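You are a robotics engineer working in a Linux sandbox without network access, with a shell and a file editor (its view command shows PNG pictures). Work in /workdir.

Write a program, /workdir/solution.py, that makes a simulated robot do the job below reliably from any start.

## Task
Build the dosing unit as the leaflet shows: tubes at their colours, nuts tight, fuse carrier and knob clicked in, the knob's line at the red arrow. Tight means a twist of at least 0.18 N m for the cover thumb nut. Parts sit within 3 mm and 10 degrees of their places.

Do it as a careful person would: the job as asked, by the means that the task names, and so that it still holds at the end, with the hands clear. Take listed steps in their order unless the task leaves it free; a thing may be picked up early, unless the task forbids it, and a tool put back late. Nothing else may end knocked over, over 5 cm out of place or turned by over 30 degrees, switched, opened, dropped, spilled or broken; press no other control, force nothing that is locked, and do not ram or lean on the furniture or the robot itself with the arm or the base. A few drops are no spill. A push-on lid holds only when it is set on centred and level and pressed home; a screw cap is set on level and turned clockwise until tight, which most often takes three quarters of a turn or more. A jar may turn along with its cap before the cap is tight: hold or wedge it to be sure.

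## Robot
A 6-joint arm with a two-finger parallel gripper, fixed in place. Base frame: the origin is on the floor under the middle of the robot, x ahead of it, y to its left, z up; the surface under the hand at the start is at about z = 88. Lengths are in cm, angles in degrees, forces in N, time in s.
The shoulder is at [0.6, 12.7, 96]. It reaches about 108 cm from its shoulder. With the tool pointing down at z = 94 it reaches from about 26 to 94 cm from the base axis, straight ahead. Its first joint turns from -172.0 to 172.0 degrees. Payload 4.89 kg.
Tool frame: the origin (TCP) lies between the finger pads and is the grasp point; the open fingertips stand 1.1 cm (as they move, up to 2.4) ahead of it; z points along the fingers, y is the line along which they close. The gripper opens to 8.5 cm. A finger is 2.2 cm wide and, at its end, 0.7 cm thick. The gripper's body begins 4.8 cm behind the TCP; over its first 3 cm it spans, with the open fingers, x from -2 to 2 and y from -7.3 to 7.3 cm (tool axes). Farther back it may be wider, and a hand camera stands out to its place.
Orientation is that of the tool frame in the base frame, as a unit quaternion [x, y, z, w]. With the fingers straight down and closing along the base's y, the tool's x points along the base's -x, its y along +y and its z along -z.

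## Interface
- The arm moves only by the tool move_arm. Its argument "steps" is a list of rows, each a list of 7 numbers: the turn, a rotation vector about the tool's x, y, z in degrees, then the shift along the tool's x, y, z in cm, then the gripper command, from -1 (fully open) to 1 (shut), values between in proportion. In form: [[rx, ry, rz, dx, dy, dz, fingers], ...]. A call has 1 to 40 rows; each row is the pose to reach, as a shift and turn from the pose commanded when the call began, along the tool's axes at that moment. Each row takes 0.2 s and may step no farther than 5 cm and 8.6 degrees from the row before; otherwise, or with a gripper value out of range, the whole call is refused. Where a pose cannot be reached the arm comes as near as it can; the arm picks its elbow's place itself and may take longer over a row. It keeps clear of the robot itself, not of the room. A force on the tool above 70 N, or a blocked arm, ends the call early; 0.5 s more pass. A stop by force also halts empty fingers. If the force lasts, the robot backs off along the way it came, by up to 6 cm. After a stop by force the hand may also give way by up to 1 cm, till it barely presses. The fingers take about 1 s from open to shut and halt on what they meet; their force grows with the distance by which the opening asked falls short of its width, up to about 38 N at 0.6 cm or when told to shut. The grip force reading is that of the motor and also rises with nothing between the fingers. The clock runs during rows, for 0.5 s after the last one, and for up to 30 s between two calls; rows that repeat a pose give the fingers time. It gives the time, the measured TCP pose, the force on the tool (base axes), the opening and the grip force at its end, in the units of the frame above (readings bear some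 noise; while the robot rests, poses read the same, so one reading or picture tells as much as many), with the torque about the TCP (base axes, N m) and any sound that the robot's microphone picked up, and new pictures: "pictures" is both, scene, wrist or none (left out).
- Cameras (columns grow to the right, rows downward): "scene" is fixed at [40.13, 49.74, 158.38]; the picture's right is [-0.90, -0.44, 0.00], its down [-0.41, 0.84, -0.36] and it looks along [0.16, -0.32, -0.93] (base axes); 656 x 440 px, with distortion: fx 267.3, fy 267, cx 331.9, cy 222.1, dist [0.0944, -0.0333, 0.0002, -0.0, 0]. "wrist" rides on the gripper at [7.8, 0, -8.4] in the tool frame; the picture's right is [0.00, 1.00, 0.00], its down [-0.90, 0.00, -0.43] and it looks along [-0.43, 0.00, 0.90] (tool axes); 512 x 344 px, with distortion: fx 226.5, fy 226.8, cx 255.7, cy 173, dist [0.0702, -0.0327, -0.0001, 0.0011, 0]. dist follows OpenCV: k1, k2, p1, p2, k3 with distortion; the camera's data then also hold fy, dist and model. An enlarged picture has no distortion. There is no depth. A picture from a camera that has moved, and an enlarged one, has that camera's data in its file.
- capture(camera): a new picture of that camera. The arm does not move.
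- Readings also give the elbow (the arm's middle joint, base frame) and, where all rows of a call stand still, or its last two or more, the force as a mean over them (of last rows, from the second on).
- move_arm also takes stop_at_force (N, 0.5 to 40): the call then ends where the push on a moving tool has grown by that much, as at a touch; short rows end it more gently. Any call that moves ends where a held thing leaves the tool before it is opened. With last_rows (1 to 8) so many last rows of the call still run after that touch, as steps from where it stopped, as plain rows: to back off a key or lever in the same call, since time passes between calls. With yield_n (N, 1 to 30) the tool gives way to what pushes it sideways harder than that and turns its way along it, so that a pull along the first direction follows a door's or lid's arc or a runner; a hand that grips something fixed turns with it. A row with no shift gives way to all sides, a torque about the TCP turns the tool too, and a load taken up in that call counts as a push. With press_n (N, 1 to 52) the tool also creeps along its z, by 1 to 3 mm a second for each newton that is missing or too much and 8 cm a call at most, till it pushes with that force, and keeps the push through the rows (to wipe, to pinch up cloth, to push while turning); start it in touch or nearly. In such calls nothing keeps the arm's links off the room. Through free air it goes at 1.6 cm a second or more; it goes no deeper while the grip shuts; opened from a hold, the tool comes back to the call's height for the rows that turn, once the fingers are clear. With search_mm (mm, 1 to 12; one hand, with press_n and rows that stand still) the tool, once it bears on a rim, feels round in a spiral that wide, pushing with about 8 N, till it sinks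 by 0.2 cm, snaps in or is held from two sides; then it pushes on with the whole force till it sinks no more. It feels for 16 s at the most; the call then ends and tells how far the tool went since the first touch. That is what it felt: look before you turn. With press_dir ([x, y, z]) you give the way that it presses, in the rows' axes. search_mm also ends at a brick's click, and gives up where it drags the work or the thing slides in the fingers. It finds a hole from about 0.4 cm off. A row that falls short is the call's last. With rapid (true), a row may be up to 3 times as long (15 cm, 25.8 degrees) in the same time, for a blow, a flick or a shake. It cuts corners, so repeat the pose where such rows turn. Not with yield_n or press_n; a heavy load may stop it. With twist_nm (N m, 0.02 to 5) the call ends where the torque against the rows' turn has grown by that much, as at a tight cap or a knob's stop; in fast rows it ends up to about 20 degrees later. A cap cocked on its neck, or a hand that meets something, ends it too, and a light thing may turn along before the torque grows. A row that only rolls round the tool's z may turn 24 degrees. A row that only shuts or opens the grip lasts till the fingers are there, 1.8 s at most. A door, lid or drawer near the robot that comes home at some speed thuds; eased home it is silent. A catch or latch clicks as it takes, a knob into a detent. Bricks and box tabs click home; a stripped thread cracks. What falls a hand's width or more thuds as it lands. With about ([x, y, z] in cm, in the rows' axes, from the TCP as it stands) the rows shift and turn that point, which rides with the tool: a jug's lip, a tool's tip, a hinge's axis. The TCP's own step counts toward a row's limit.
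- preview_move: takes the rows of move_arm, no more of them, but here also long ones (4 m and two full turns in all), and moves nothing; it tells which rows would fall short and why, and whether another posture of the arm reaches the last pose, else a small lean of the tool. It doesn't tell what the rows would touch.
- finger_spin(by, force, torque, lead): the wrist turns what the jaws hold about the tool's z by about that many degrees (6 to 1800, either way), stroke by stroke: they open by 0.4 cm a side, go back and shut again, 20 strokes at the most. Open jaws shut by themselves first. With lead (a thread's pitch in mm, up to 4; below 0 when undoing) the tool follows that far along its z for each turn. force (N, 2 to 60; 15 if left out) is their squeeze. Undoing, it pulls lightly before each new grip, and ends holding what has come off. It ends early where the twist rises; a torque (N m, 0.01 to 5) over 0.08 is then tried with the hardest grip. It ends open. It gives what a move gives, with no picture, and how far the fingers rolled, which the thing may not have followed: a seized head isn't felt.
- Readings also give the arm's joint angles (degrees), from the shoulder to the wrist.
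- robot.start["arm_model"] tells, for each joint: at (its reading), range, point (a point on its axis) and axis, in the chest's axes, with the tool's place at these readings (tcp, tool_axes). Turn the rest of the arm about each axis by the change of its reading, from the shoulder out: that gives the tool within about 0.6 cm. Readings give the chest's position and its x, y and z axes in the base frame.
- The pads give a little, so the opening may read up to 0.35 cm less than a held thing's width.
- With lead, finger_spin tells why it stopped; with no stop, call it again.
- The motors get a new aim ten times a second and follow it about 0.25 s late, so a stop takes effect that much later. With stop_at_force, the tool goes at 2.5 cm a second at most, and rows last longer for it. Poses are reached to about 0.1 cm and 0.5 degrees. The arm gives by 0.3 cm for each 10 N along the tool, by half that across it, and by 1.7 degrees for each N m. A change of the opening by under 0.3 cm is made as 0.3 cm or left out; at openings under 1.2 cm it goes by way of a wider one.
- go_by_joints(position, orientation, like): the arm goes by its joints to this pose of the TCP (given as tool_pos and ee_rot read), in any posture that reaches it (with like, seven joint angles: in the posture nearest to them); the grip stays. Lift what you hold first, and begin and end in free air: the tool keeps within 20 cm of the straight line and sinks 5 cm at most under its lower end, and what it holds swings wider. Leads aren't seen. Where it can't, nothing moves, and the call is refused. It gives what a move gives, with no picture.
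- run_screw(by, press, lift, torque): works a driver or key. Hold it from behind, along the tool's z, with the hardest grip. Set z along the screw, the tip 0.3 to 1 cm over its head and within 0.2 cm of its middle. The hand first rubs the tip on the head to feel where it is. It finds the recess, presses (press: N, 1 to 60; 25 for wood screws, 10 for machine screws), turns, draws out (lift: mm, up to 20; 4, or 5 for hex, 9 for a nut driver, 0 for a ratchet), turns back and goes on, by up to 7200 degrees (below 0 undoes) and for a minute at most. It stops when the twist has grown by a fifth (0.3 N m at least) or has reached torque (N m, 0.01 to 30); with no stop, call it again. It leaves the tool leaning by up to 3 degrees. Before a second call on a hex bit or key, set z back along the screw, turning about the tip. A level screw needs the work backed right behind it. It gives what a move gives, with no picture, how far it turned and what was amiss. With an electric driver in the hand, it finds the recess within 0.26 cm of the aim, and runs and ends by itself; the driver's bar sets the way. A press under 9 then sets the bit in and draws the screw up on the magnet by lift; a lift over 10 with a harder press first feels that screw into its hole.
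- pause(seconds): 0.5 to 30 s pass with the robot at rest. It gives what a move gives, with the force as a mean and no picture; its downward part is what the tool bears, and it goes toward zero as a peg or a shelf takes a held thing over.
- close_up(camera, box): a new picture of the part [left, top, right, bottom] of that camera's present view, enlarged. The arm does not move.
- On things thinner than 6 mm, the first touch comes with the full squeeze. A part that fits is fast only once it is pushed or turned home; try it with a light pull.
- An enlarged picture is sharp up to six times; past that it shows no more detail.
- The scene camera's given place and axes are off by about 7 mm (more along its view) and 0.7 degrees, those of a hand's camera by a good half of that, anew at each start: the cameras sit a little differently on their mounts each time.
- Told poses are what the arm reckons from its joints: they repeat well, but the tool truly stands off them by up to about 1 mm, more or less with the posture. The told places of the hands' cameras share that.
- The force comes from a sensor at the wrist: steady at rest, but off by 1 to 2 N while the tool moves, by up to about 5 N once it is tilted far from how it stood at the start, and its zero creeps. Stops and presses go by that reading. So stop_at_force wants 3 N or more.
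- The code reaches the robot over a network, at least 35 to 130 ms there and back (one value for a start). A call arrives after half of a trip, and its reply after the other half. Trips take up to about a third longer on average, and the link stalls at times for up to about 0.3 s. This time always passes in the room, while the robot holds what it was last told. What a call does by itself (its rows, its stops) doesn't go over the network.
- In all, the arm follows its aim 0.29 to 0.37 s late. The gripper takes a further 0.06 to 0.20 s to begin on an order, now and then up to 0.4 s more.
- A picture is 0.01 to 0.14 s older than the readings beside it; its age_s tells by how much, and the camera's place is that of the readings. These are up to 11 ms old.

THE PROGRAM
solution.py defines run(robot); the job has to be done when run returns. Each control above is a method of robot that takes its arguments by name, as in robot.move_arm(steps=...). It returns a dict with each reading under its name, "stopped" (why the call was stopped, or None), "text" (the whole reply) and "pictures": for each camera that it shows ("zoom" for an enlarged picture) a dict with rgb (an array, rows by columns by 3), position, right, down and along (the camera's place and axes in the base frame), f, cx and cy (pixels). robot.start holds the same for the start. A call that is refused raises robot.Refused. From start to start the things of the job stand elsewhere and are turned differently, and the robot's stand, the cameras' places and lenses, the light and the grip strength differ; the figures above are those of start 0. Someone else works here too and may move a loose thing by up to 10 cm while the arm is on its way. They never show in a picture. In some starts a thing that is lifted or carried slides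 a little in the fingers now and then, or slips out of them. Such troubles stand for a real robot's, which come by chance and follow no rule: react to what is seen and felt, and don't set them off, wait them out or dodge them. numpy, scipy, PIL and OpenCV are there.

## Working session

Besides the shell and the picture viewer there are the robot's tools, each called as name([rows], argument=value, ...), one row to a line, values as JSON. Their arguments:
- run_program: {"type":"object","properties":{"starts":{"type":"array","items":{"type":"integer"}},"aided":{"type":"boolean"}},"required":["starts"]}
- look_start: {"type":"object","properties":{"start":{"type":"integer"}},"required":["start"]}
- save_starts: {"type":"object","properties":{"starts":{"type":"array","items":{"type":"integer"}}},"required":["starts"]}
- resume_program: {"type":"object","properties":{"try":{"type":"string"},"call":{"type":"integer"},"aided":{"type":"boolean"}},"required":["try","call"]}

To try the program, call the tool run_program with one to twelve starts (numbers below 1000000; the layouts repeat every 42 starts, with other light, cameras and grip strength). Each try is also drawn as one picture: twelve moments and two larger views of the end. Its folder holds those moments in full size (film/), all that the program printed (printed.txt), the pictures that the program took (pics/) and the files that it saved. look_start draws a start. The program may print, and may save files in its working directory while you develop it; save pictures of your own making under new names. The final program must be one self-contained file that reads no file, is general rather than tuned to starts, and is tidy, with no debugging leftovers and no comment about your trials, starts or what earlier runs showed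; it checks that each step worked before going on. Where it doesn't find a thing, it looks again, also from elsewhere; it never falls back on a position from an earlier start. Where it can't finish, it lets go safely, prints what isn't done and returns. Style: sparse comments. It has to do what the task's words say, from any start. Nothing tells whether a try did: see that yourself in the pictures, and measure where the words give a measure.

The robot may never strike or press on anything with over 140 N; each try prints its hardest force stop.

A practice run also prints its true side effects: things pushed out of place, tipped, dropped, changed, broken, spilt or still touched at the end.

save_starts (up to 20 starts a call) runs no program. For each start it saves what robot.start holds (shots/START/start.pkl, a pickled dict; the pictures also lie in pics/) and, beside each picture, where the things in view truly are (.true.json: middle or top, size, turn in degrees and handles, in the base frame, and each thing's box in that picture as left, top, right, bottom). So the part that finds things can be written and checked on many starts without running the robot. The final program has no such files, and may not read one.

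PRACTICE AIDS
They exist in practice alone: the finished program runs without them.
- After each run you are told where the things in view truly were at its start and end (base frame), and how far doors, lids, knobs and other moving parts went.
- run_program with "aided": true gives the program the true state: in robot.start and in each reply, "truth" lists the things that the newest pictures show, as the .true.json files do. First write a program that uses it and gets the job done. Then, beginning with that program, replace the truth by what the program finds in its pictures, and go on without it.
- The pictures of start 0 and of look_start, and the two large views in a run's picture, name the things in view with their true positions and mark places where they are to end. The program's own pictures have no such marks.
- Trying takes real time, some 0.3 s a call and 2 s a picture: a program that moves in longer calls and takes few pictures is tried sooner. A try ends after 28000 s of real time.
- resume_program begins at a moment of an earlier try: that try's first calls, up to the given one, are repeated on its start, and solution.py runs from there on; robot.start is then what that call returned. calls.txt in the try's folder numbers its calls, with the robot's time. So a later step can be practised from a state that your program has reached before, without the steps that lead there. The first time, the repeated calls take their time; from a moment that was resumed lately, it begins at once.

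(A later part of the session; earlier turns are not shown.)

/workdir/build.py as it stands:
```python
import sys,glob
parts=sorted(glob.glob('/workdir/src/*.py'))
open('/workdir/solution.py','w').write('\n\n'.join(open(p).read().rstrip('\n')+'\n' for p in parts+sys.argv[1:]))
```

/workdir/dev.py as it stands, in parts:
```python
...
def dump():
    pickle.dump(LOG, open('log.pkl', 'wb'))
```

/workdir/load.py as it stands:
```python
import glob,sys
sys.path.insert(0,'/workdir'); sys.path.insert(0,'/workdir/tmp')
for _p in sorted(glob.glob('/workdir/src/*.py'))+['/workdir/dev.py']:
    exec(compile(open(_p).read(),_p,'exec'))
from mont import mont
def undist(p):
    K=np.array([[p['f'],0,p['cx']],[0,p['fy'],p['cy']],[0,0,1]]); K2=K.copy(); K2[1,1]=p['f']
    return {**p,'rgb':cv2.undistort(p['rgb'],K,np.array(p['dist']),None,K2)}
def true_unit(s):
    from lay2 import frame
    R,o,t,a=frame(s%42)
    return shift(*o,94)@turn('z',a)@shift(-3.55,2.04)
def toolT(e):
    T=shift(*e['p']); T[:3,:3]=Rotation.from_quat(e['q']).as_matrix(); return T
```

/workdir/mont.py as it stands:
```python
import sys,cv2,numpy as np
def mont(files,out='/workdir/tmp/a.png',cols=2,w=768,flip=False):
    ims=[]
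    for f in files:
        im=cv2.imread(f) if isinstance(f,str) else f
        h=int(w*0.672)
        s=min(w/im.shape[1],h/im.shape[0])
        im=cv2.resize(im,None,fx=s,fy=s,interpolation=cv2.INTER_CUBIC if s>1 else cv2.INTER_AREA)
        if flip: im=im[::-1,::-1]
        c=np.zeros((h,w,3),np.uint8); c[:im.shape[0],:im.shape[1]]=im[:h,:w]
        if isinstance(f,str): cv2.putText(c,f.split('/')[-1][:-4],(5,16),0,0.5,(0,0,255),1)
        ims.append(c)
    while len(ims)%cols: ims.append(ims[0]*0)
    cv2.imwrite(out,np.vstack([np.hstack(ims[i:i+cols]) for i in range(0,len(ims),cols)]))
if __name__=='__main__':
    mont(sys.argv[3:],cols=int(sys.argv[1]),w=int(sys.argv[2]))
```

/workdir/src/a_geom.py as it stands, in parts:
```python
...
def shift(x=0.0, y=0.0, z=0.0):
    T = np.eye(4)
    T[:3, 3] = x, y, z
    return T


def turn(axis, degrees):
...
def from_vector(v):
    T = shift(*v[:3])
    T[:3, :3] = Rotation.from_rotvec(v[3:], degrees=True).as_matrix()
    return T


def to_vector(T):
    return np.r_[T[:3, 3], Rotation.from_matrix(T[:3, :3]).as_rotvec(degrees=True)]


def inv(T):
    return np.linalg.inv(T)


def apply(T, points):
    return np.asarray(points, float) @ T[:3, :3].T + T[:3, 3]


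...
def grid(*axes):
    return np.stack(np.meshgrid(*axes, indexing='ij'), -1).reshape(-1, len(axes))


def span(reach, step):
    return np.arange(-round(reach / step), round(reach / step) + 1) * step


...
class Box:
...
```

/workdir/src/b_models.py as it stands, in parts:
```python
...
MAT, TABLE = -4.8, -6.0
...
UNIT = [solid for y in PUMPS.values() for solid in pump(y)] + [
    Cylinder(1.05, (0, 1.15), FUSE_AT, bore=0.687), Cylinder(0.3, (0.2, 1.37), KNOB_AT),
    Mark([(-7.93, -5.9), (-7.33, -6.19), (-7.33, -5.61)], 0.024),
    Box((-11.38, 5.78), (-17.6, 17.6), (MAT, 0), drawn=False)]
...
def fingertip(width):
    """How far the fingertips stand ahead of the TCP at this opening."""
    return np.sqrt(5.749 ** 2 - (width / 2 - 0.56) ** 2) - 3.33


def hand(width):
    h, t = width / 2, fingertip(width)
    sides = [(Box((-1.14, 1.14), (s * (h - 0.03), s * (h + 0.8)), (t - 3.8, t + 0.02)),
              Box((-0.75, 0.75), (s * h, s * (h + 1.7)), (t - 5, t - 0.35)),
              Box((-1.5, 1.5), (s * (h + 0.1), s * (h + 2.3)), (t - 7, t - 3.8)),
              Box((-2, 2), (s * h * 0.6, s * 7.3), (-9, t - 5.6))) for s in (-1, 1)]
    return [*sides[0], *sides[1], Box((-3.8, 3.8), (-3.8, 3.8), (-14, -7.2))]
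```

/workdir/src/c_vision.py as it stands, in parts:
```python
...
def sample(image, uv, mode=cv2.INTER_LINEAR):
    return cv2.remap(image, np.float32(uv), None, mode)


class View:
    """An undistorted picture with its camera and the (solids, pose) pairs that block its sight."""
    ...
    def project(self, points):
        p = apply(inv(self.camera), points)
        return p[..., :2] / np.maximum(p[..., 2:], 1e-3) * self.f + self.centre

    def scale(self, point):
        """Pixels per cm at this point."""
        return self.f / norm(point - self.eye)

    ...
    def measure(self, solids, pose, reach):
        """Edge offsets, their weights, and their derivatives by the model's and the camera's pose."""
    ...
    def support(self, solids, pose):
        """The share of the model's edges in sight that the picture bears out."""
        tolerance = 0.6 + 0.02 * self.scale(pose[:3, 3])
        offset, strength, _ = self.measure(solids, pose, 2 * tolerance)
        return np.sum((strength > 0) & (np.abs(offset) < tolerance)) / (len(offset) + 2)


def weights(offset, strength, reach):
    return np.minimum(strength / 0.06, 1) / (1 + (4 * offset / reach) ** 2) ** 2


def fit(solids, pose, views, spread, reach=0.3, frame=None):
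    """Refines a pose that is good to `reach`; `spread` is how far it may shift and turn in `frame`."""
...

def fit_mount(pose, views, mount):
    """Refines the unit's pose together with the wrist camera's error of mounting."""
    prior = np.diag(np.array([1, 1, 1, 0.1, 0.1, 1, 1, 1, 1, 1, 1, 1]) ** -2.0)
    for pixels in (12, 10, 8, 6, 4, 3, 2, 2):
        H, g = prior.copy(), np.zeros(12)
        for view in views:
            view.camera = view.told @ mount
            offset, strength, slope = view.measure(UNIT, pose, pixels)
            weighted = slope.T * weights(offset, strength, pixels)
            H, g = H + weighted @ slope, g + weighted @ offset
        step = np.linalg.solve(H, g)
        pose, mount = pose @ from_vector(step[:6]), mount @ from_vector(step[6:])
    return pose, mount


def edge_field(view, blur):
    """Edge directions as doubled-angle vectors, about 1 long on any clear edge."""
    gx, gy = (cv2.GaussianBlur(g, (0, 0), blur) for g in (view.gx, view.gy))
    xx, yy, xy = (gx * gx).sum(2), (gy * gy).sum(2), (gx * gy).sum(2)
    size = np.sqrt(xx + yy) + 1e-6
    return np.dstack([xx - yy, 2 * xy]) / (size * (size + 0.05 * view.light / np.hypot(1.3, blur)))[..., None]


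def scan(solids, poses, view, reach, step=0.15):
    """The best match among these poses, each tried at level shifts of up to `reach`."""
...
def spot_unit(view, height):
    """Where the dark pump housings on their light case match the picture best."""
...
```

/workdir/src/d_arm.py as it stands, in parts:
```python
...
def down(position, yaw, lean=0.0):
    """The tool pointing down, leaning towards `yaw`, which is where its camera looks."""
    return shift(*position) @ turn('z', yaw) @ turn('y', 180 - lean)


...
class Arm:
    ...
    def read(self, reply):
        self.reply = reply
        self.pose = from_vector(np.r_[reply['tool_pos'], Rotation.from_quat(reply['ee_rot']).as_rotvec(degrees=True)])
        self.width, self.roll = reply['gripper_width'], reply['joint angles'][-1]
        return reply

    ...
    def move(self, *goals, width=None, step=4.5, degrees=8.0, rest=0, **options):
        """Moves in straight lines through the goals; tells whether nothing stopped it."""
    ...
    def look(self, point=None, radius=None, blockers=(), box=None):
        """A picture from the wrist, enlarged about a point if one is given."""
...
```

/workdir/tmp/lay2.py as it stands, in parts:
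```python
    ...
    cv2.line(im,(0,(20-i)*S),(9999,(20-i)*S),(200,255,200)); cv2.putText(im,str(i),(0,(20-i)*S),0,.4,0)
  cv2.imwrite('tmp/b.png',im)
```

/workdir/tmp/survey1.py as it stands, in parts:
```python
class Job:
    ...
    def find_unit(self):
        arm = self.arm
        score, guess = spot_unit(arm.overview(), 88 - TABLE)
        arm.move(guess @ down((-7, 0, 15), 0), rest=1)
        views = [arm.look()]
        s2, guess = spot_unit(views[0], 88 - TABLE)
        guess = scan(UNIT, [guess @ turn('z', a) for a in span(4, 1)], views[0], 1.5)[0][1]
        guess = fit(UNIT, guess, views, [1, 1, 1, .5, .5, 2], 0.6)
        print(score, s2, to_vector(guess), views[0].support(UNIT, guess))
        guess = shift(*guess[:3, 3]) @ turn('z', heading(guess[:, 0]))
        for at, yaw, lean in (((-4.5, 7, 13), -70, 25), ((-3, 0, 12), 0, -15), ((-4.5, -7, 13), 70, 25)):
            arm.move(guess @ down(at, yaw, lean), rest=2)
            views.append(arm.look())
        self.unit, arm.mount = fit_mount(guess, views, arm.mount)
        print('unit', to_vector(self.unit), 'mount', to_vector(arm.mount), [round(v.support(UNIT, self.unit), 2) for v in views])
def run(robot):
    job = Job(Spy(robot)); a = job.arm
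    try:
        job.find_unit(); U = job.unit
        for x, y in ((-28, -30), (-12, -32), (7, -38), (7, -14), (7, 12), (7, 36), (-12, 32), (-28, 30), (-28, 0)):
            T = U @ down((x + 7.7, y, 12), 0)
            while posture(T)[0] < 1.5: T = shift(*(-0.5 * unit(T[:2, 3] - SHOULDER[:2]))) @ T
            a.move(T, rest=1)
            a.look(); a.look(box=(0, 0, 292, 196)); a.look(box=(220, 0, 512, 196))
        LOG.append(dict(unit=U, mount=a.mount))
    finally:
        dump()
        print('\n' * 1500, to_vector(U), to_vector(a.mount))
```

```bash
cd /workdir && cat >> load.py <<'EOF'
def survey(run):
    L=pickle.load(open(run+'/log.pkl','rb')); info=[e for e in L if 'unit' in e][0]; U,M=info['unit'],info['mount']
    es=[e for e in L if e.get('cam')=='wrist' and 'dist' not in e['pic']]
    return U,M,[View(e['pic'],M,[(hand(e['w']),toolT(e))]) for e in es],es
EOF
cat > tmp/t.py <<'EOF'
exec(open('/workdir/load.py').read())
for s in (1,11):
    U,M,V,es=survey(f'runs/011_start{s}')
    for i,v in enumerate(V):
        if len(v.measure(UNIT,U,2)[0])>250:
            u=fit(UNIT,U,[v],[1,1,1,1,1,1]); print(s,i,to_vector(inv(U)@u),round(v.support(UNIT,U),2),round(v.support(UNIT,u),2),np.median(abs(v.measure(UNIT,u,2)[0])).round(2))
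mont([v.rgb[:,:,::-1] for v in V[4::3]],cols=3,w=600)
EOF
python tmp/t.py
```

```text
1 0 [ 0.016 -0.014 -0.001  0.022  0.179  0.005] 0.66 0.67 0.28
1 1 [ 0.01  -0.001 -0.008 -0.025  0.156 -0.035] 0.67 0.66 0.43
1 2 [-0.009 -0.001 -0.006  0.065  0.005 -0.001] 0.73 0.75 0.31
1 3 [-0.004 -0.003  0.    -0.061 -0.08   0.003] 0.69 0.69 0.37
1 28 [-0.012  0.038 -0.046 -0.032  0.416 -0.035] 0.54 0.59 0.41
11 0 [ 0.006  0.001 -0.016  0.048  0.234  0.04 ] 0.65 0.66 0.33
11 1 [-0.006  0.066  0.002 -0.094 -0.042  0.096] 0.59 0.67 0.42
11 2 [-0.006  0.004  0.005 -0.068  0.031 -0.041] 0.75 0.75 0.3
11 3 [ 0.012  0.008 -0.037  0.016  0.301  0.083] 0.68 0.69 0.38
11 17 [-0.034  0.096 -0.032  0.059  0.417  0.014] 0.3 0.75 0.21
11 28 [ 0.025 -0.071 -0.006 -0.039  0.427 -0.082] 0.53 0.63 0.44
```

View /workdir/tmp/a.png

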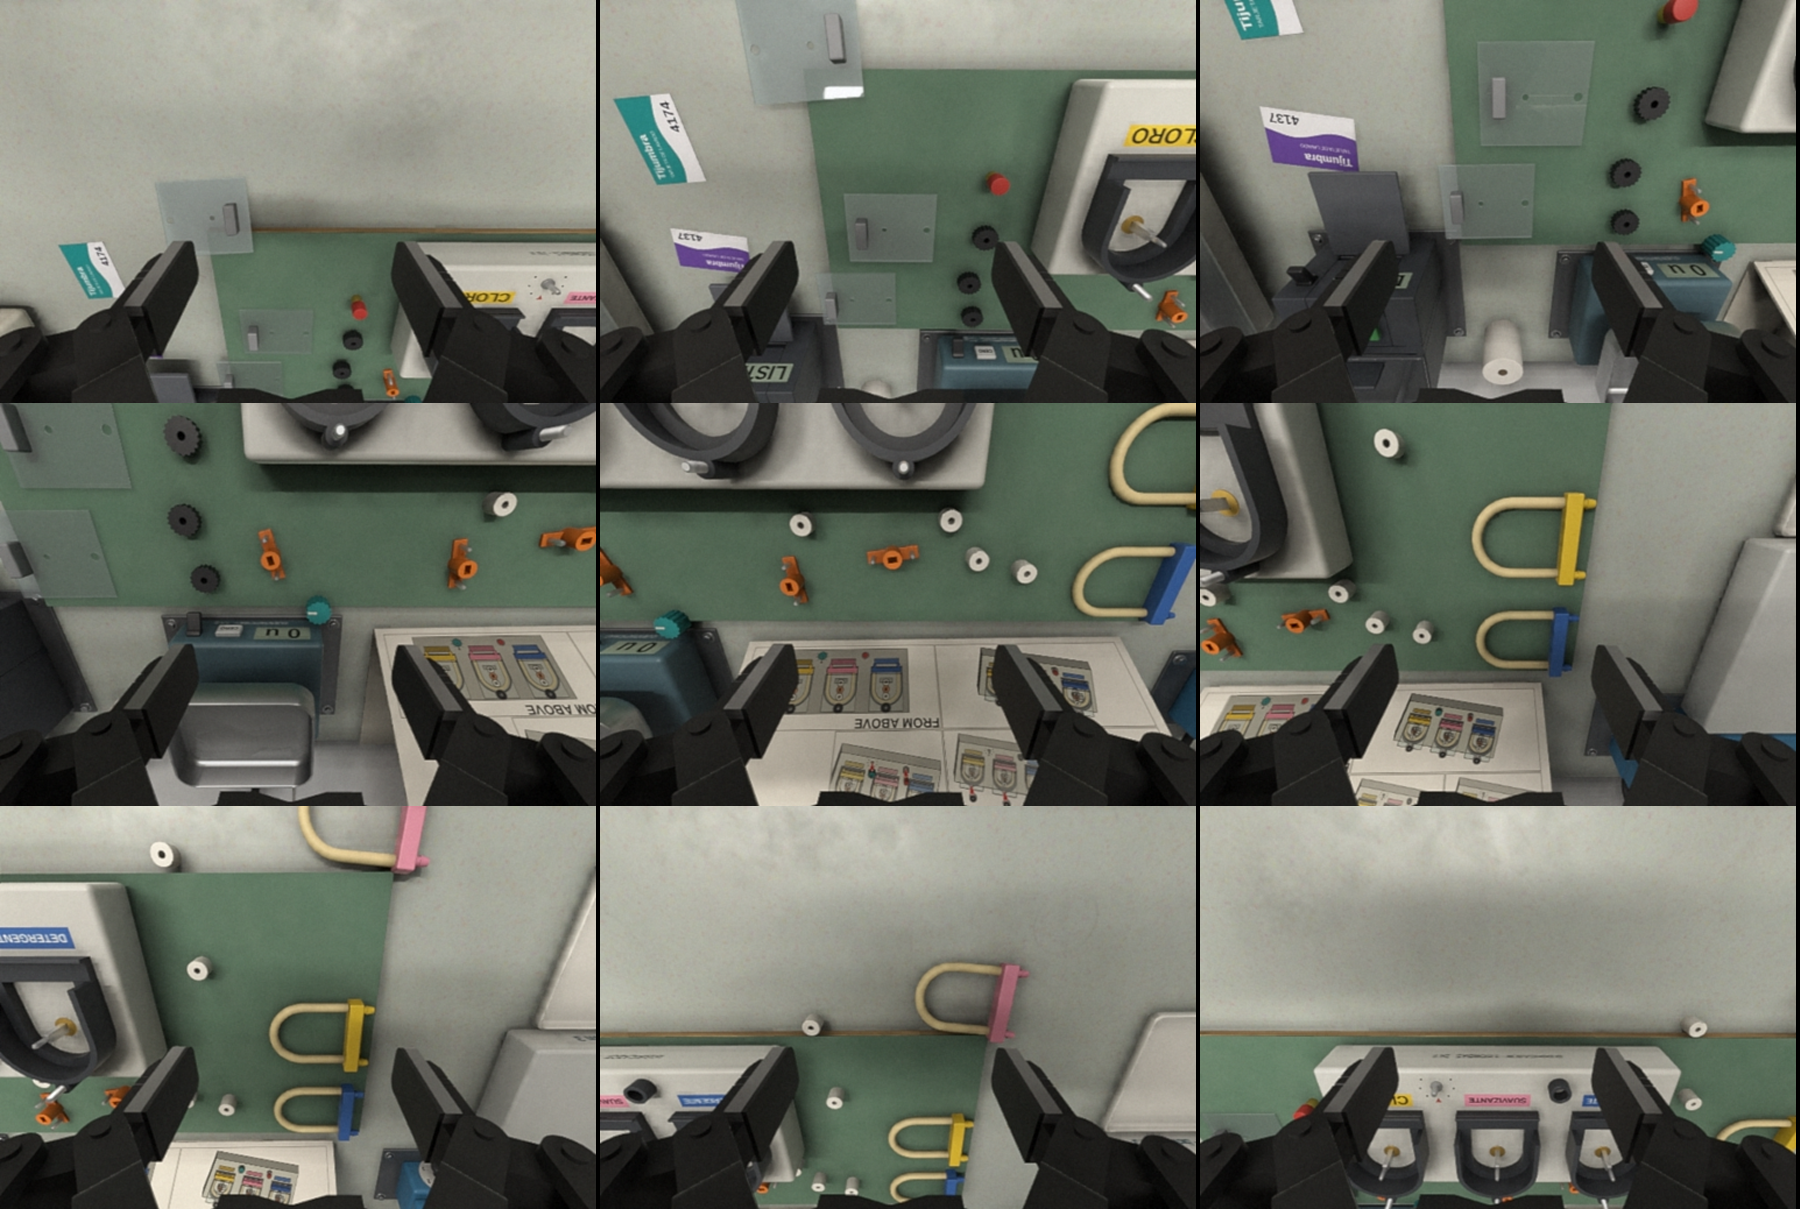

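```bash
cd /workdir && python - <<'EOF'
s=open('tmp/survey1.py').read()
s=s.replace("""        for at, yaw, lean in (((-4.5, 7, 13), -70, 25), ((-3, 0, 12), 0, -15), ((-4.5, -7, 13), 70, 25)):
            arm.move(guess @ down(at, yaw, lean), rest=2)
            views.append(arm.look())
""","""        views = []
        for at, yaw, lean in (((-3, 5, 11), -70, 25), ((-2, 0, 10), 0, -15), ((-3, -5, 11), 70, 25), ((-1, 0, 11), 0, 20)):
            arm.move(guess @ down(at, yaw, lean), rest=2)
            views += [arm.look(apply(guess, (-4, y, 0)), 7) for y in (-6, 6)]
""")
s=s.replace("print('\\n' * 1500, ","print(' ' * 3000, ")
open('tmp/survey1.py','w').write(s)
EOF
python build.py dev.py tmp/survey1.py
```

```text
(no output)
```

run_program(starts=[19,39,44,46,52,65,76,54], aided=true)

```text
start 19: the program ran to its end; ended at 43 s after 52 calls; force stops 0; side effects: none; picture: runs/012_start19/film.png
truly, at the start (base frame, cm): pump rotor middle [73.5, 20.0, 90.2], turned 28.0 degrees; pump roller middle [56.8, 18.9, 88.8], turned -110.0 degrees; pump roller middle [77.9, 22.9, 90.0], turned 93.0 degrees; detergent tube cartridge middle [88.0, 31.1, 90.0], turned -180.0 degrees; pump cover middle [56.9, -30.9, 89.5], turned 88.0 degrees; pump rotor middle [88.6, -0.5, 90.2], turned -127.0 degrees; pump roller middle [89.5, 22.8, 90.0], turned 115.0 degrees; softener tube cartridge middle [66.0, 31.1, 90.0], turned -180.0 degrees; pump cover middle [77.0, -35.8, 90.0], turned 0.0 degrees; pump rotor middle [83.5, -14.7, 90.2], turned 140.0 degrees; pump roller middle [87.1, 16.4, 90.0], turned -106.0 degrees; bleach tube cartridge middle [77.0, 31.1, 90.0], turned -180.0 degrees; pump cover middle [90.6, -37.4, 90.0], turned 104.0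 degrees; cover thumb nut middle [77.5, -25.8, 89.9], turned -90.0 degrees; cover thumb nut middle [83.3, -25.8, 89.9], turned -90.0 degrees; cover thumb nut middle [89.5, -27.7, 89.9], turned -170.0 degrees
truly, at the end (base frame, cm): pump rotor middle [73.5, 20.0, 90.2], turned 28.0 degrees; pump roller middle [56.8, 18.9, 88.8], turned -110.0 degrees; pump roller middle [77.9, 22.9, 90.0], turned 93.0 degrees; detergent tube cartridge middle [88.0, 31.1, 90.0], turned -180.0 degrees; pump cover middle [56.9, -30.9, 89.5], turned 88.0 degrees; pump rotor middle [88.6, -0.5, 90.2], turned -127.0 degrees; pump roller middle [89.5, 22.8, 90.0], turned 115.0 degrees; softener tube cartridge middle [66.0, 31.1, 90.0], turned -180.0 degrees; pump cover middle [77.0, -35.8, 90.0], turned 0.0 degrees; pump rotor middle [83.5, -14.7, 90.2], turned 140.0 degrees; pump roller middle [87.1, 16.4, 90.0], turned -106.0 degrees; bleach tube cartridge middle [77.0, 31.1, 90.0], turned -180.0 degrees; pump cover middle [90.6, -37.4, 90.0], turned 104.0 degrees; cover thumb nut middle [77.5, -25.8, 89.9], turned -90.0 degrees; cover thumb nut middle [83.3, -25.8, 89.9], turned -90.0 degrees; cover thumb nut middle [89.5, -27.7, 89.9], turned -170.0 degrees
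                                                                                                                                                                                                                                                                                                                                                                                                                                                                                                                                                                                                                                                                                                                                                                                                                                                                                                                                                                                                                                                                                                                                                                                                                                                                                                                                                                                                                                                                                                                                                                                                                                                                                                                                                                                                                                                                                                                                                                                                                                                                                                                                                                                                                                                                                                                                                                                                                                                                                                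            [73.175 -3.271 93.656 -0.534 -0.706  0.01 ] [-0.08   0.225 -0.182  0.792  0.183 -0.19 ]

start 39: the program ran to its end; ended at 43 s after 52 calls; force stops 0; side effects: none; picture: runs/012_start39/film.png
truly, at the start (base frame, cm): pump rotor middle [89.8, 13.7, 90.2], turned 79.0 degrees; pump roller middle [70.5, 13.0, 90.0], turned -142.0 degrees; pump roller middle [95.3, 15.5, 90.0], turned 84.0 degrees; detergent tube cartridge middle [93.0, 26.1, 90.0], turned -180.0 degrees; pump cover middle [64.0, -38.2, 89.7], turned 40.0 degrees; pump rotor middle [88.6, 8.2, 90.2], turned 142.0 degrees; pump roller middle [82.7, 16.6, 90.0], turned 147.0 degrees; softener tube cartridge middle [61.9, 19.4, 89.3], turned 9.0 degrees; pump cover middle [78.1, -43.1, 90.0], turned 114.0 degrees; pump rotor middle [87.9, -24.9, 90.2], turned -174.0 degrees; pump roller middle [91.4, -0.6, 90.0], turned -127.0 degrees; pump roller middle [87.0, 18.4, 90.0], turned -171.0 degrees; bleach tube cartridge middle [82.0, 26.1, 90.0], turned -180.0 degrees; pump cover middle [92.3, -40.8, 90.0], turned 0.0 degrees; cover thumb nut middle [82.5, -30.8, 89.9], turned -90.0 degrees; cover thumb nut middle [88.3, -30.8, 89.9], turned -90.0 degrees
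truly, at the end (base frame, cm): pump rotor middle [89.8, 13.7, 90.2], turned 79.0 degrees; pump roller middle [70.5, 13.0, 90.0], turned -142.0 degrees; pump roller middle [95.3, 15.5, 90.0], turned 84.0 degrees; detergent tube cartridge middle [93.0, 26.1, 90.0], turned -180.0 degrees; pump cover middle [64.0, -38.2, 89.7], turned 40.0 degrees; pump rotor middle [88.6, 8.2, 90.2], turned 142.0 degrees; pump roller middle [82.7, 16.6, 90.0], turned 147.0 degrees; softener tube cartridge middle [61.9, 19.4, 89.3], turned 9.0 degrees; pump cover middle [78.1, -43.1, 90.0], turned 114.0 degrees; pump rotor middle [87.9, -24.9, 90.2], turned -174.0 degrees; pump roller middle [91.4, -0.6, 90.0], turned -127.0 degrees; pump roller middle [87.0, 18.4, 90.0], turned -171.0 degrees; bleach tube cartridge middle [82.0, 26.1, 90.0], turned -180.0 degrees; pump cover middle [92.3, -40.8, 90.0], turned 0.0 degrees; cover thumb nut middle [82.5, -30.8, 89.9], turned -90.0 degrees; cover thumb nut middle [88.3, -30.8, 89.9], turned -90.0 degrees
                                                                                                                                                                                                                                                                                                                                                                                                                                                                                                                                                                                                                                                                                                                                                                                                                                                                                                                                                                                                                                                                                                                                                                                                                                                                                                                                                                                                    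                                                                                                                                                                                                                                                                                                                                                                                                                                                                                                                                                                                                                                                                                                                                                                                                                                                                                                                                                                                                                                                                                                        [78.476 -8.056 94.102  0.101  0.612 -0.299] [ 0.228  0.162  0.232  0.597 -0.405 -0.326]

start 44: the program ran to its end; ended at 48 s after 52 calls; force stops 0; side effects: none; picture: runs/012_start44/film.png
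truly, at the start (base frame, cm): pump rotor middle [59.4, 61.1, 90.2], turned 78.0 degrees; pump roller middle [31.6, 52.5, 90.0], turned -45.0 degrees; pump roller middle [36.9, 57.4, 90.0], turned 22.0 degrees; detergent tube cartridge middle [40.2, 77.1, 90.0], turned -135.0 degrees; pump cover middle [72.7, 9.9, 90.0], turned 136.0 degrees; pump rotor middle [62.5, 53.7, 90.2], turned -28.0 degrees; pump roller middle [49.3, 69.4, 90.0], turned -37.0 degrees; pump roller middle [39.5, 60.5, 90.0], turned 31.0 degrees; softener tube cartridge middle [18.5, 52.2, 88.8], turned 163.0 degrees; pump cover middle [82.0, 19.5, 90.0], turned -150.0 degrees; pump rotor middle [72.8, 49.8, 90.2], turned 138.0 degrees; pump roller middle [54.5, 55.6, 90.0], turned 145.0 degrees; pump roller middle [49.7, 60.2, 90.0], turned -134.0 degrees; bleach tube cartridge middle [32.5, 69.4, 90.0], turned -135.0 degrees; pump cover middle [90.0, 30.8, 90.0], turned 135.0 degrees; cover thumb nut middle [71.2, 25.7, 89.9], turned 141.0 degrees
truly, at the end (base frame, cm): pump rotor middle [59.4, 61.1, 90.2], turned 78.0 degrees; pump roller middle [31.6, 52.5, 90.0], turned -45.0 degrees; pump roller middle [36.9, 57.4, 90.0], turned 22.0 degrees; detergent tube cartridge middle [40.2, 77.1, 90.0], turned -135.0 degrees; pump cover middle [72.7, 9.9, 90.0], turned 136.0 degrees; pump rotor middle [62.5, 53.7, 90.2], turned -28.0 degrees; pump roller middle [49.3, 69.4, 90.0], turned -37.0 degrees; pump roller middle [39.5, 60.5, 90.0], turned 31.0 degrees; softener tube cartridge middle [18.5, 52.2, 88.8], turned 163.0 degrees; pump cover middle [82.0, 19.5, 90.0], turned -150.0 degrees; pump rotor middle [72.8, 49.8, 90.2], turned 138.0 degrees; pump roller middle [54.5, 55.6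, 90.0], turned 145.0 degrees; pump roller middle [49.7, 60.2, 90.0], turned -134.0 degrees; bleach tube cartridge middle [32.5, 69.4, 90.0], turned -135.0 degrees; pump cover middle [90.0, 30.8, 90.0], turned 135.0 degrees; cover thumb nut middle [71.2, 25.7, 89.9], turned 141.0 degrees
                                                                                                                                                                                                                                                                                                                                                                                                                                                                                                                                                                                                                                                                                                                                                                                                                                                                                                                                                                                                                                                                                                                                                                                                                                                                                                                                                                                                                                                                                                                                                                                                                                                                                                                                                                                                                                                                                                                                                                                                                                                                                                                                                                                               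                                                                                                                                                                                                                                                                                                             [54.274 42.759 94.025  0.147 -0.267 45.072] [-0.029 -0.17   0.015 -0.097  0.009 -0.25 ]

start 46: the program ran to its end; ended at 43 s after 52 calls; force stops 0; side effects: none; picture: runs/012_start46/film.png
truly, at the start (base frame, cm): pump rotor middle [83.4, 19.0, 90.2], turned -48.0 degrees; pump roller middle [53.8, 21.1, 88.8], turned 44.0 degrees; pump roller middle [77.8, 14.1, 90.0], turned -113.0 degrees; detergent tube cartridge middle [83.0, 36.1, 90.0], turned -180.0 degrees; pump cover middle [54.1, -37.3, 89.6], turned 179.0 degrees; pump rotor middle [82.2, 2.7, 90.2], turned -108.0 degrees; pump roller middle [83.7, 24.2, 90.0], turned -109.0 degrees; pump roller middle [69.3, 23.9, 90.0], turned -77.0 degrees; softener tube cartridge middle [49.6, 35.6, 88.8], turned 109.0 degrees; pump cover middle [72.0, -30.8, 90.0], turned 0.0 degrees; pump rotor middle [82.4, -12.7, 90.2], turned 38.0 degrees; pump roller middle [64.8, 22.3, 90.0], turned 157.0 degrees; pump roller middle [76.9, 6.3, 90.0], turned 116.0 degrees; bleach tube cartridge middle [72.0, 36.1, 90.0], turned -180.0 degrees; pump cover middle [88.6, -32.3, 89.8], turned -176.0 degrees; cover thumb nut middle [73.7, -21.6, 89.9], turned 39.0 degrees
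truly, at the end (base frame, cm): pump rotor middle [83.4, 19.0, 90.2], turned -48.0 degrees; pump roller middle [53.8, 21.1, 88.8], turned 44.0 degrees; pump roller middle [77.8, 14.1, 90.0], turned -113.0 degrees; detergent tube cartridge middle [83.0, 36.1, 90.0], turned -180.0 degrees; pump rotor middle [82.2, 2.7, 90.2], turned -108.0 degrees; pump roller middle [83.7, 24.2, 90.0], turned -109.0 degrees; pump roller middle [69.3, 23.9, 90.0], turned -77.0 degrees; softener tube cartridge middle [49.6, 35.6, 88.8], turned 109.0 degrees; pump cover middle [72.0, -30.8, 90.0], turned 0.0 degrees; pump rotor middle [82.4, -12.7, 90.2], turned 38.0 degrees; pump roller middle [64.8, 22.3, 90.0], turned 157.0 degrees; pump roller middle [76.9, 6.3, 90.0], turned 116.0 degrees; bleach tube cartridge middle [72.0, 36.1, 90.0], turned -180.0 degrees; pump cover middle [88.6, -32.3, 89.8], turned -176.0 degrees; cover thumb nut middle [73.7, -21.6, 89.9], turned 39.0 degrees; cover thumb nut middle [78.3, -20.8, 89.9], turned -90.0 degrees
                                                                                                                                                                                                                                                                                                                                                                                                                                                                                                                                                                                                                                                                                                                                                                                                                                                                                                                                                                                                                                                                                                                                                                                                                                                                                                                                                                                                   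                                                                                                                                                                                                                                                                                                                                                                                                                                                                                                                                                                                                                                                                                                                                                                                                                                                                                                                                                                                                                                                                                                         [67.906  2.141 93.86  -0.038  1.134  0.149] [-0.007  0.356  0.132  1.193  0.082 -0.064]

start 52: the program ran to its end; ended at 48 s after 52 calls; force stops 0; side effects: none; picture: runs/012_start52/film.png
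truly, at the start (base frame, cm): pump rotor middle [72.0, -42.2, 90.2], turned -139.0 degrees; pump roller middle [70.6, -9.8, 90.0], turned -106.0 degrees; pump roller middle [77.3, -13.9, 90.0], turned -135.0 degrees; detergent tube cartridge middle [98.3, -19.1, 90.0], turned 135.0 degrees; pump cover middle [31.8, -50.6, 90.0], turned -152.0 degrees; pump rotor middle [80.6, -17.7, 90.2], turned -107.0 degrees; pump roller middle [87.6, -29.9, 90.0], turned -26.0 degrees; pump roller middle [84.4, -21.0, 90.0], turned -135.0 degrees; softener tube cartridge middle [82.8, -3.5, 90.0], turned 135.0 degrees; pump cover middle [44.3, -58.8, 90.0], turned -43.0 degrees; pump rotor middle [66.8, -45.2, 90.2], turned 68.0 degrees; pump roller middle [82.7, -28.0, 90.0], turned 68.0 degrees; pump roller middle [78.3, -32.4, 90.0], turned -64.0 degrees; bleach tube cartridge middle [90.6, -11.3, 90.0], turned 135.0 degrees; pump cover middle [55.0, -69.6, 90.0], turned 166.0 degrees; cover thumb nut middle [47.8, -50.9, 89.9], turned 90.0 degrees
truly, at the end (base frame, cm): pump rotor middle [72.0, -42.2, 90.2], turned -139.0 degrees; pump roller middle [70.6, -9.8, 90.0], turned -106.0 degrees; pump roller middle [77.3, -13.9, 90.0], turned -135.0 degrees; detergent tube cartridge middle [98.3, -19.1, 90.0], turned 135.0 degrees; pump cover middle [31.8, -50.6, 90.0], turned -152.0 degrees; pump rotor middle [80.6, -17.7, 90.2], turned -107.0 degrees; pump roller middle [87.6, -29.9, 90.0], turned -26.0 degrees; pump roller middle [84.4, -21.0, 90.0], turned -135.0 degrees; softener tube cartridge middle [82.8, -3.5, 90.0], turned 135.0 degrees; pump cover middle [44.3, -58.8, 90.0], turned -43.0 degrees; pump rotor middle [66.8, -45.2, 90.2], turned 68.0 degrees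; pump roller middle [82.7, -28.0, 90.0], turned 68.0 degrees; pump roller middle [78.3, -32.4, 90.0], turned -64.0 degrees; bleach tube cartridge middle [90.6, -11.3, 90.0], turned 135.0 degrees; pump cover middle [55.0, -69.6, 90.0], turned 166.0 degrees; cover thumb nut middle [47.8, -50.9, 89.9], turned 90.0 degrees
                                                                                                                                                                                                                                                                                                                                                                                                                                                                                                                                                                                                                                                                                                                                                                                                                                                                                                                                                                                                                                                                                                                                                                                                                                                                                                                                                                                                                                                                                                                                                                                                                                                                                                                                                                                                                                                                                                                                                                                                                                                                                                                                                              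                                                                                                                                                                                                                                                                                                                                        [ 64.455 -32.847  94.019  -0.468  -1.117 -44.769] [-0.149 -0.251 -0.309 -1.059  0.064 -0.068]

start 65: the program ran to its end; ended at 43 s after 52 calls; force stops 0; side effects: none; picture: runs/012_start65/film.png
truly, at the start (base frame, cm): pump rotor middle [65.5, 50.6, 90.2], turned -51.0 degrees; pump roller middle [38.7, 45.5, 90.0], turned -45.0 degrees; pump roller middle [44.4, 48.9, 90.0], turned 117.0 degrees; detergent tube cartridge middle [47.3, 70.1, 90.0], turned -135.0 degrees; pump cover middle [68.7, 6.0, 89.5], turned 54.0 degrees; pump rotor middle [59.2, 51.7, 90.2], turned -172.0 degrees; pump roller middle [71.3, 49.6, 90.0], turned -179.0 degrees; pump roller middle [46.2, 52.5, 90.0], turned -119.0 degrees; softener tube cartridge middle [31.8, 54.5, 90.0], turned -135.0 degrees; pump cover middle [86.8, 15.0, 90.0], turned 45.0 degrees; pump rotor middle [72.0, 40.7, 90.2], turned 161.0 degrees; pump roller middle [56.4, 57.5, 90.0], turned 167.0 degrees; pump roller middle [60.0, 59.5, 90.0], turned -108.0 degrees; bleach tube cartridge middle [39.5, 62.3, 90.0], turned -135.0 degrees; pump cover middle [98.8, 25.0, 90.0], turned -2.0 degrees; cover thumb nut middle [77.6, 19.7, 89.9], turned -164.0 degrees
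truly, at the end (base frame, cm): pump rotor middle [65.5, 50.6, 90.2], turned -51.0 degrees; pump roller middle [38.7, 45.5, 90.0], turned -45.0 degrees; pump roller middle [44.4, 48.9, 90.0], turned 117.0 degrees; detergent tube cartridge middle [47.3, 70.1, 90.0], turned -135.0 degrees; pump cover middle [68.7, 6.0, 89.5], turned 54.0 degrees; pump rotor middle [59.2, 51.7, 90.2], turned -172.0 degrees; pump roller middle [71.3, 49.6, 90.0], turned -179.0 degrees; pump roller middle [46.2, 52.5, 90.0], turned -119.0 degrees; softener tube cartridge middle [31.8, 54.5, 90.0], turned -135.0 degrees; pump cover middle [86.8, 15.0, 90.0], turned 45.0 degrees; pump rotor middle [72.0, 40.7, 90.2], turned 161.0 degrees; pump roller middle [56.4, 57.5, 90.0], turned 167.0 degrees; pump roller middle [60.0, 59.5, 90.0], turned -108.0 degrees; bleach tube cartridge middle [39.5, 62.3, 90.0], turned -135.0 degrees; pump cover middle [98.8, 25.0, 90.0], turned -2.0 degrees; cover thumb nut middle [77.6, 19.7, 89.9], turned -164.0 degrees
                                                                                                                                                                                                                                                                                                                                                                                                                                                                                                                                                                                                                                                                                                                                                                                                                                                                                                                                                                                                                                                                                                                                                                                                                                                                                                                                                                                                        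                                                                                                                                                                                                                                                                                                                                                                                                                                                                                                                                                                                                                                                                                                                                                                                                                                                                                                                                                                                                                                                                                                    [61.049 35.752 93.933  0.039  0.206 45.189] [-0.144 -0.353  0.243 -0.026  0.152 -0.004]

start 76: the program ran to its end; ended at 44 s after 52 calls; force stops 0; side effects: none; picture: runs/012_start76/film.png
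truly, at the start (base frame, cm): pump rotor middle [63.4, 63.6, 90.2], turned 122.0 degrees; pump roller middle [42.2, 49.0, 90.0], turned -45.0 degrees; pump roller middle [47.9, 53.0, 90.0], turned 42.0 degrees; detergent tube cartridge middle [50.9, 73.6, 90.0], turned -135.0 degrees; pump cover middle [87.0, 7.1, 90.0], turned 40.0 degrees; pump rotor middle [68.4, 50.4, 90.2], turned -157.0 degrees; pump roller middle [52.5, 59.3, 90.0], turned -121.0 degrees; pump roller middle [67.3, 60.1, 90.0], turned -131.0 degrees; softener tube cartridge middle [32.6, 47.3, 88.8], turned 38.0 degrees; pump cover middle [90.4, 18.5, 90.0], turned 45.0 degrees; pump rotor middle [76.2, 47.9, 90.2], turned -78.0 degrees; pump roller middle [63.9, 55.2, 90.0], turned 0.0 degrees; pump roller middle [55.7, 65.1, 90.0], turned -163.0 degrees; bleach tube cartridge middle [43.1, 65.8, 90.0], turned -135.0 degrees; pump cover middle [98.2, 28.4, 90.0], turned -143.0 degrees; cover thumb nut middle [83.7, 26.0, 89.9], turned -45.0 degrees
truly, at the end (base frame, cm): pump rotor middle [63.4, 63.6, 90.2], turned 122.0 degrees; pump roller middle [42.2, 49.0, 90.0], turned -45.0 degrees; pump roller middle [47.9, 53.0, 90.0], turned 42.0 degrees; detergent tube cartridge middle [50.9, 73.6, 90.0], turned -135.0 degrees; pump cover middle [87.0, 7.1, 90.0], turned 40.0 degrees; pump rotor middle [68.4, 50.4, 90.2], turned -157.0 degrees; pump roller middle [52.5, 59.3, 90.0], turned -121.0 degrees; pump roller middle [67.3, 60.1, 90.0], turned -131.0 degrees; softener tube cartridge middle [32.6, 47.3, 88.8], turned 38.0 degrees; pump cover middle [90.4, 18.5, 90.0], turned 45.0 degrees; pump rotor middle [76.2, 47.9, 90.2], turned -78.0 degrees; pump roller middle [63.9, 55.2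, 90.0], turned 0.0 degrees; pump roller middle [55.7, 65.1, 90.0], turned -163.0 degrees; bleach tube cartridge middle [43.1, 65.8, 90.0], turned -135.0 degrees; pump cover middle [98.2, 28.4, 90.0], turned -143.0 degrees; cover thumb nut middle [83.7, 26.0, 89.9], turned -45.0 degrees
                                                                                                                                                                                                                                                                                                                                                                                                                                                                                                                                                                                                                                                                                                                                                                                                                                                                                                                                                                                                                                                                                                                                                                                                                                                                                                                                                                                                                                                                                                                                                                                                                                                                                                                                                                                                                                                                                                                                                                                                                                                                                                                                                                                                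                                                                                                                                                                                                                                                                                                            [64.768 39.335 93.68  -0.024 -0.082 44.947] [ 0.229  0.165 -0.22   0.151 -0.404 -0.043]

start 54: the program ran to its end; ended at 42 s after 52 calls; force stops 0; side effects: none; picture: runs/012_start54/film.png
truly, at the start (base frame, cm): pump rotor middle [61.6, -65.5, 90.2], turned -69.0 degrees; pump roller middle [57.0, -38.2, 90.0], turned 90.0 degrees; pump roller middle [64.7, -41.1, 90.0], turned 74.0 degrees; detergent tube cartridge middle [80.7, -43.8, 90.0], turned 135.0 degrees; pump cover middle [16.2, -71.5, 90.0], turned -179.0 degrees; pump rotor middle [56.6, -62.9, 90.2], turned 174.0 degrees; pump roller middle [62.6, -53.7, 90.0], turned 54.0 degrees; pump roller middle [70.4, -44.7, 90.0], turned 129.0 degrees; softener tube cartridge middle [65.1, -28.2, 90.0], turned 135.0 degrees; pump cover middle [25.6, -83.3, 90.0], turned -45.0 degrees; pump rotor middle [50.6, -72.1, 90.2], turned 51.0 degrees; pump roller middle [69.1, -52.8, 90.0], turned 140.0 degrees; pump roller middle [73.8, -50.6, 90.0], turned -26.0 degrees; bleach tube cartridge middle [72.9, -36.0, 90.0], turned 135.0 degrees; pump cover middle [36.2, -95.0, 90.0], turned -107.0 degrees; cover thumb nut middle [31.3, -77.1, 89.9], turned 100.0 degrees
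truly, at the end (base frame, cm): pump rotor middle [61.6, -65.5, 90.2], turned -69.0 degrees; pump roller middle [57.0, -38.2, 90.0], turned 90.0 degrees; pump roller middle [64.7, -41.1, 90.0], turned 74.0 degrees; detergent tube cartridge middle [80.7, -43.8, 90.0], turned 135.0 degrees; pump cover middle [16.2, -71.5, 90.0], turned -179.0 degrees; pump rotor middle [56.6, -62.9, 90.2], turned 174.0 degrees; pump roller middle [62.6, -53.7, 90.0], turned 54.0 degrees; pump roller middle [70.4, -44.7, 90.0], turned 129.0 degrees; softener tube cartridge middle [65.1, -28.2, 90.0], turned 135.0 degrees; pump cover middle [25.6, -83.3, 90.0], turned -45.0 degrees; pump rotor middle [50.6, -72.1, 90.2], turned 51.0 degrees; pump roller middle [69.1, -52.8, 90.0], turned 140.0 degrees; pump roller middle [73.8, -50.6, 90.0], turned -26.0 degrees; bleach tube cartridge middle [72.9, -36.0, 90.0], turned 135.0 degrees; pump cover middle [36.2, -95.0, 90.0], turned -107.0 degrees; cover thumb nut middle [31.3, -77.1, 89.9], turned 100.0 degrees
                                                                                                                                                                                                                                                                                                                                                                                                                                                                                                                                                                                                                                                                                                                                                                                                                                                                                                                                                                                                                                                                                                                                                                                                                                                                                                                                                                                              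                                                                                                                                                                                                                                                                                                                                                                                                                                                                                                                                                                                                                                                                                                                                                                                                                                                                                                                                                                                                                                                                                                        [ 45.318 -57.433  93.779   0.571   1.352 -45.13 ] [-0.009  0.441  0.197  1.422 -0.318  0.294]
```

```bash
cd /workdir; grep -h '^unit' runs/012*/printed.txt | sed 's/np.float64//g'
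```

```text
unit [73.175 -3.271 93.656 -0.534 -0.706  0.01 ] mount [-0.08   0.225 -0.182  0.792  0.183 -0.19 ] [(0.43), (0.58), (0.56), (0.62), (0.24), (0.31), (0.27), (0.34)]
unit [78.476 -8.056 94.102  0.101  0.612 -0.299] mount [ 0.228  0.162  0.232  0.597 -0.405 -0.326] [(0.43), (0.3), (0.55), (0.55), (0.46), (0.61), (0.25), (0.28)]
unit [54.274 42.759 94.025  0.147 -0.267 45.072] mount [-0.029 -0.17   0.015 -0.097  0.009 -0.25 ] [(0.17), (0.13), (0.82), (0.84), (0.46), (0.5), (0.87), (0.82)]
unit [67.906  2.141 93.86  -0.038  1.134  0.149] mount [-0.007  0.356  0.132  1.193  0.082 -0.064] [(0.23), (0.21), (0.66), (0.59), (0.13), (0.13), (0.85), (0.81)]
unit [ 64.455 -32.847  94.019  -0.468  -1.117 -44.769] mount [-0.149 -0.251 -0.309 -1.059  0.064 -0.068] [(0.41), (0.42), (0.85), (0.87), (0.23), (0.3), (0.8), (0.81)]
unit [ 45.318 -57.433  93.779   0.571   1.352 -45.13 ] mount [-0.009  0.441  0.197  1.422 -0.318  0.294] [(0.29), (0.27), (0.52), (0.58), (0.15), (0.2), (0.87), (0.81)]
unit [61.049 35.752 93.933  0.039  0.206 45.189] mount [-0.144 -0.353  0.243 -0.026  0.152 -0.004] [(0.92), (0.88), (0.85), (0.83), (0.82), (0.9), (0.86), (0.84)]
unit [64.768 39.335 93.68  -0.024 -0.082 44.947] mount [ 0.229  0.165 -0.22   0.151 -0.404 -0.043] [(0.5), (0.43), (0.88), (0.88), (0.44), (0.46), (0.31), (0.32)]
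```

```bash
cd /workdir && python - <<'EOF'
s=open('src/c_vision.py').read()
a=s.index('def fit_mount'); b=s.index('def edge_field')
s=s[:a]+'''def fit_mount(pose, views):
    """The unit's pose and the wrist camera's error of mounting, from views at several tilts."""
    H, g = np.diag(np.array([2, 2, 2, 0.001, 0.001, 2, 1, 1, 1, 1, 1, 1]) ** -2.0), np.zeros(12)
    jitter = np.diag(np.array([0.03, 0.03, 0.03, 0.1, 0.1, 0.1]) ** -2.0)
    for view in views:
        for _, seen in scan(UNIT, [pose @ shift(z=z) for z in span(0.8, 0.4)], view, 1.5)[:1]:
            seen = fit(UNIT, seen, [view], [0.5, 0.5, 0.5, 1, 1, 1], 0.4)
            offset, strength, slope = view.measure(UNIT, seen, 2.5)
            own = slope.T * weights(offset, strength, 2.5) * 10 @ slope
            own -= own[:, 6:] @ np.linalg.solve(own[6:, 6:] + jitter, own[6:])
            H, g = H + own, g + own[:, :6] @ to_vector(inv(pose) @ seen)
    step = np.linalg.solve(H, g)
    return pose @ from_vector(step[:6]), from_vector(step[6:])


'''+s[b:]
open('src/c_vision.py','w').write(s)
EOF
cat > tmp/t.py <<'EOF'
exec(open('/workdir/load.py').read())
for run in sorted(glob.glob('runs/01[12]_*')):
    U,M,V,es=survey(run); s=int(run.split('start')[1])
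    for v in V: v.camera=v.told
    t0=time.time()
    guess=spot_unit(V[0],94)[1]; guess = scan(UNIT, [guess @ turn('z', a) for a in span(4, 1)], V[0], 1.5)[0][1]; guess = fit(UNIT, guess, V[:1], [1, 1, 1, .01, .01, 2], 0.6)
    C=V[1:9] if '012' in run else V[:4]
    U,M=fit_mount(guess,C)
    for v in V: v.camera=v.told@M
    print(s,to_vector(inv(true_unit(s))@U),to_vector(M),np.array([v.support(UNIT,U) for v in C]).round(2),round(time.time()-t0,1))
    print('    ',np.abs([to_vector(inv(U)@fit(UNIT,U,[v],[.1,.1,.1,.01,.01,.01]))[:3] for v in C]).max(0))
    pickle.dump((U,M),open(run.replace('runs/','tmp/cal_')+'.pkl','wb'))
EOF
python tmp/t.py; python - <<'EOF'
s=open('/workdir/load.py').read()
s=s.replace("    es=[e for","    import os; f=run.replace('runs/','tmp/cal_')+'.pkl'\n    if os.path.exists(f): U,M=pickle.load(open(f,'rb'))\n    es=[e for")
open('/workdir/load.py','w').write(s)
EOF
```

```text
1 [-0.006 -0.048 -0.009 -0.002 -0.    -0.109] [-0.179  0.507 -0.2    0.094  0.028  0.528] [0.66 0.57 0.76 0.66] 5.0
     [0.036 0.059 0.007]
11 [ 0.03  -0.017 -0.057  0.    -0.    -0.003] [ 0.193  0.404  0.292  0.343  0.076 -0.188] [0.65 0.61 0.75 0.64] 4.3
     [0.035 0.036 0.017]
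18 [ 0.073 -0.045 -0.046  0.002 -0.    -0.224] [-0.262  0.009 -0.279  0.031 -0.319  0.207] [0.69 0.63 0.77 0.71] 5.4
     [0.035 0.04  0.029]
7 [ 0.002 -0.112 -0.003 -0.002 -0.    -0.162] [-0.051  0.279 -0.11   0.469  0.352 -0.038] [0.63 0.43 0.75 0.52] 4.9
     [0.077 0.059 0.078]
19 [-0.052 -0.049 -0.049  0.    -0.    -0.142] [ 0.214  0.091 -0.743 -0.485  0.09  -0.056] [0.55 0.59 0.85 0.82 0.34 0.3  0.72 0.74] 8.3
     [0.041 0.035 0.076]
39 [ 0.019 -0.021  0.027  0.    -0.    -0.106] [ 0.326 -0.012  0.794  0.321 -0.271 -0.506] [0.78 0.77 0.6  0.61 0.84 0.88 0.81 0.8 ] 9.6
     [0.042 0.025 0.047]
44 [ 0.071 -0.066  0.032  0.002 -0.    -0.036] [ 0.116 -0.226 -0.072  0.065 -0.097 -0.178] [0.9  0.89 0.81 0.87 0.85 0.9  0.87 0.83] 11.7
     [0.025 0.021 0.022]
46 [ 0.039 -0.073  0.052 -0.    -0.    -0.101] [-0.146  0.529  0.326  0.039 -0.063  0.142] [0.77 0.66 0.74 0.76 0.54 0.61 0.82 0.81] 12.3
     [0.036 0.042 0.055]
52 [ 0.04   0.142 -0.061  0.     0.    -0.051] [-0.354 -0.197 -0.371 -0.092 -0.077  0.172] [0.63 0.69 0.89 0.85 0.86 0.84 0.77 0.81] 12.4
     [0.036 0.03  0.031]
54 [ 0.005 -0.065  0.055  0.     0.    -0.006] [ 0.487  0.7    0.467 -0.122 -0.178  0.2  ] [0.89 0.81 0.86 0.88 0.79 0.8  0.85 0.81] 11.5
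     [0.018 0.016 0.018]
65 [-0.002 -0.002 -0.05  -0.     0.    -0.071] [-0.119 -0.352  0.24  -0.067 -0.016  0.169] [0.67 0.55 0.87 0.8  0.85 0.78 0.78 0.69] 12.1
     [0.045 0.035 0.047]
76 [-0.021  0.019  0.087  0.002 -0.    -0.021] [ 0.202  0.137 -0.645  0.193 -0.352 -0.069] [0.49 0.67 0.8  0.78 0.63 0.7  0.84 0.85] 12.2
     [0.036 0.046 0.062]
```

```bash
cd /workdir && cat > tmp/t.py <<'EOF'
exec(open('/workdir/load.py').read())
ims=[]
for run in sorted(glob.glob('runs/01[12]_*')):
    U,M,V,es=survey(run); s=int(run.split('start')[1])
    k=len(V)-27; v=View(es[k]['pic'],M); w=es[k]['w']; t=fingertip(w); T=toolT(es[k])
    P=[Box((-1.093,1.093),(sg*(w/2-.01),sg*(w/2+.65)),(t-3.74,t)) for sg in (-1,1)]
    p=fit(P,T,[v],[.2,.2,.2,.01,.01,.01]); print(s,to_vector(inv(T)@p)[:3],v.support(P,p))
    xs,ys=np.arange(28,-30,-.125),np.arange(52,-58,-.125); G=apply(U,grid(xs,ys,[MAT+.8])); out=np.zeros((len(xs),len(ys),3),np.uint8); best=np.zeros(len(G))
    for v in V[k::3]:
        uv=v.project(G); q=((uv>1)&(uv<[510,195])).all(1)*v.scale(G); m=(q>best); best[m]=q[m]; m=m.reshape(out.shape[:2])
        out[m]=sample(v.rgb,uv.reshape(len(xs),-1,2))[m]
    im=out[:,:,::-1].copy(); cv2.putText(im,str(s),(5,25),0,1,(0,0,255),2); ims.append(im)
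cv2.imwrite('tmp/a.png',np.vstack([np.hstack(ims[i:i+2]) for i in range(0,8,2)]))
cv2.imwrite('tmp/b.png',np.vstack([np.hstack(ims[i:i+2]) for i in range(8,12,2)]))
EOF
python tmp/t.py
```

```text
1 [ 0.008 -0.002 -0.024] 0.573170731707317
11 [ 0.007 -0.006  0.018] 0.5647058823529412
18 [ 0.024  0.013 -0.001] 0.6463414634146342
7 [0.031 0.004 0.048] 0.5670731707317073
19 [ 0.011 -0.025  0.01 ] 0.5592105263157895
39 [ 0.01  -0.    -0.026] 0.6294117647058823
44 [ 0.009 -0.008 -0.047] 0.5304878048780488
46 [ 0.016 -0.019 -0.065] 0.5882352941176471
52 [ 0.04  -0.004  0.017] 0.5853658536585366
54 [ 0.03   0.014 -0.048] 0.6
65 [0.024 0.033 0.012] 0.6219512195121951
76 [-0.001  0.003 -0.035] 0.5394736842105263
```

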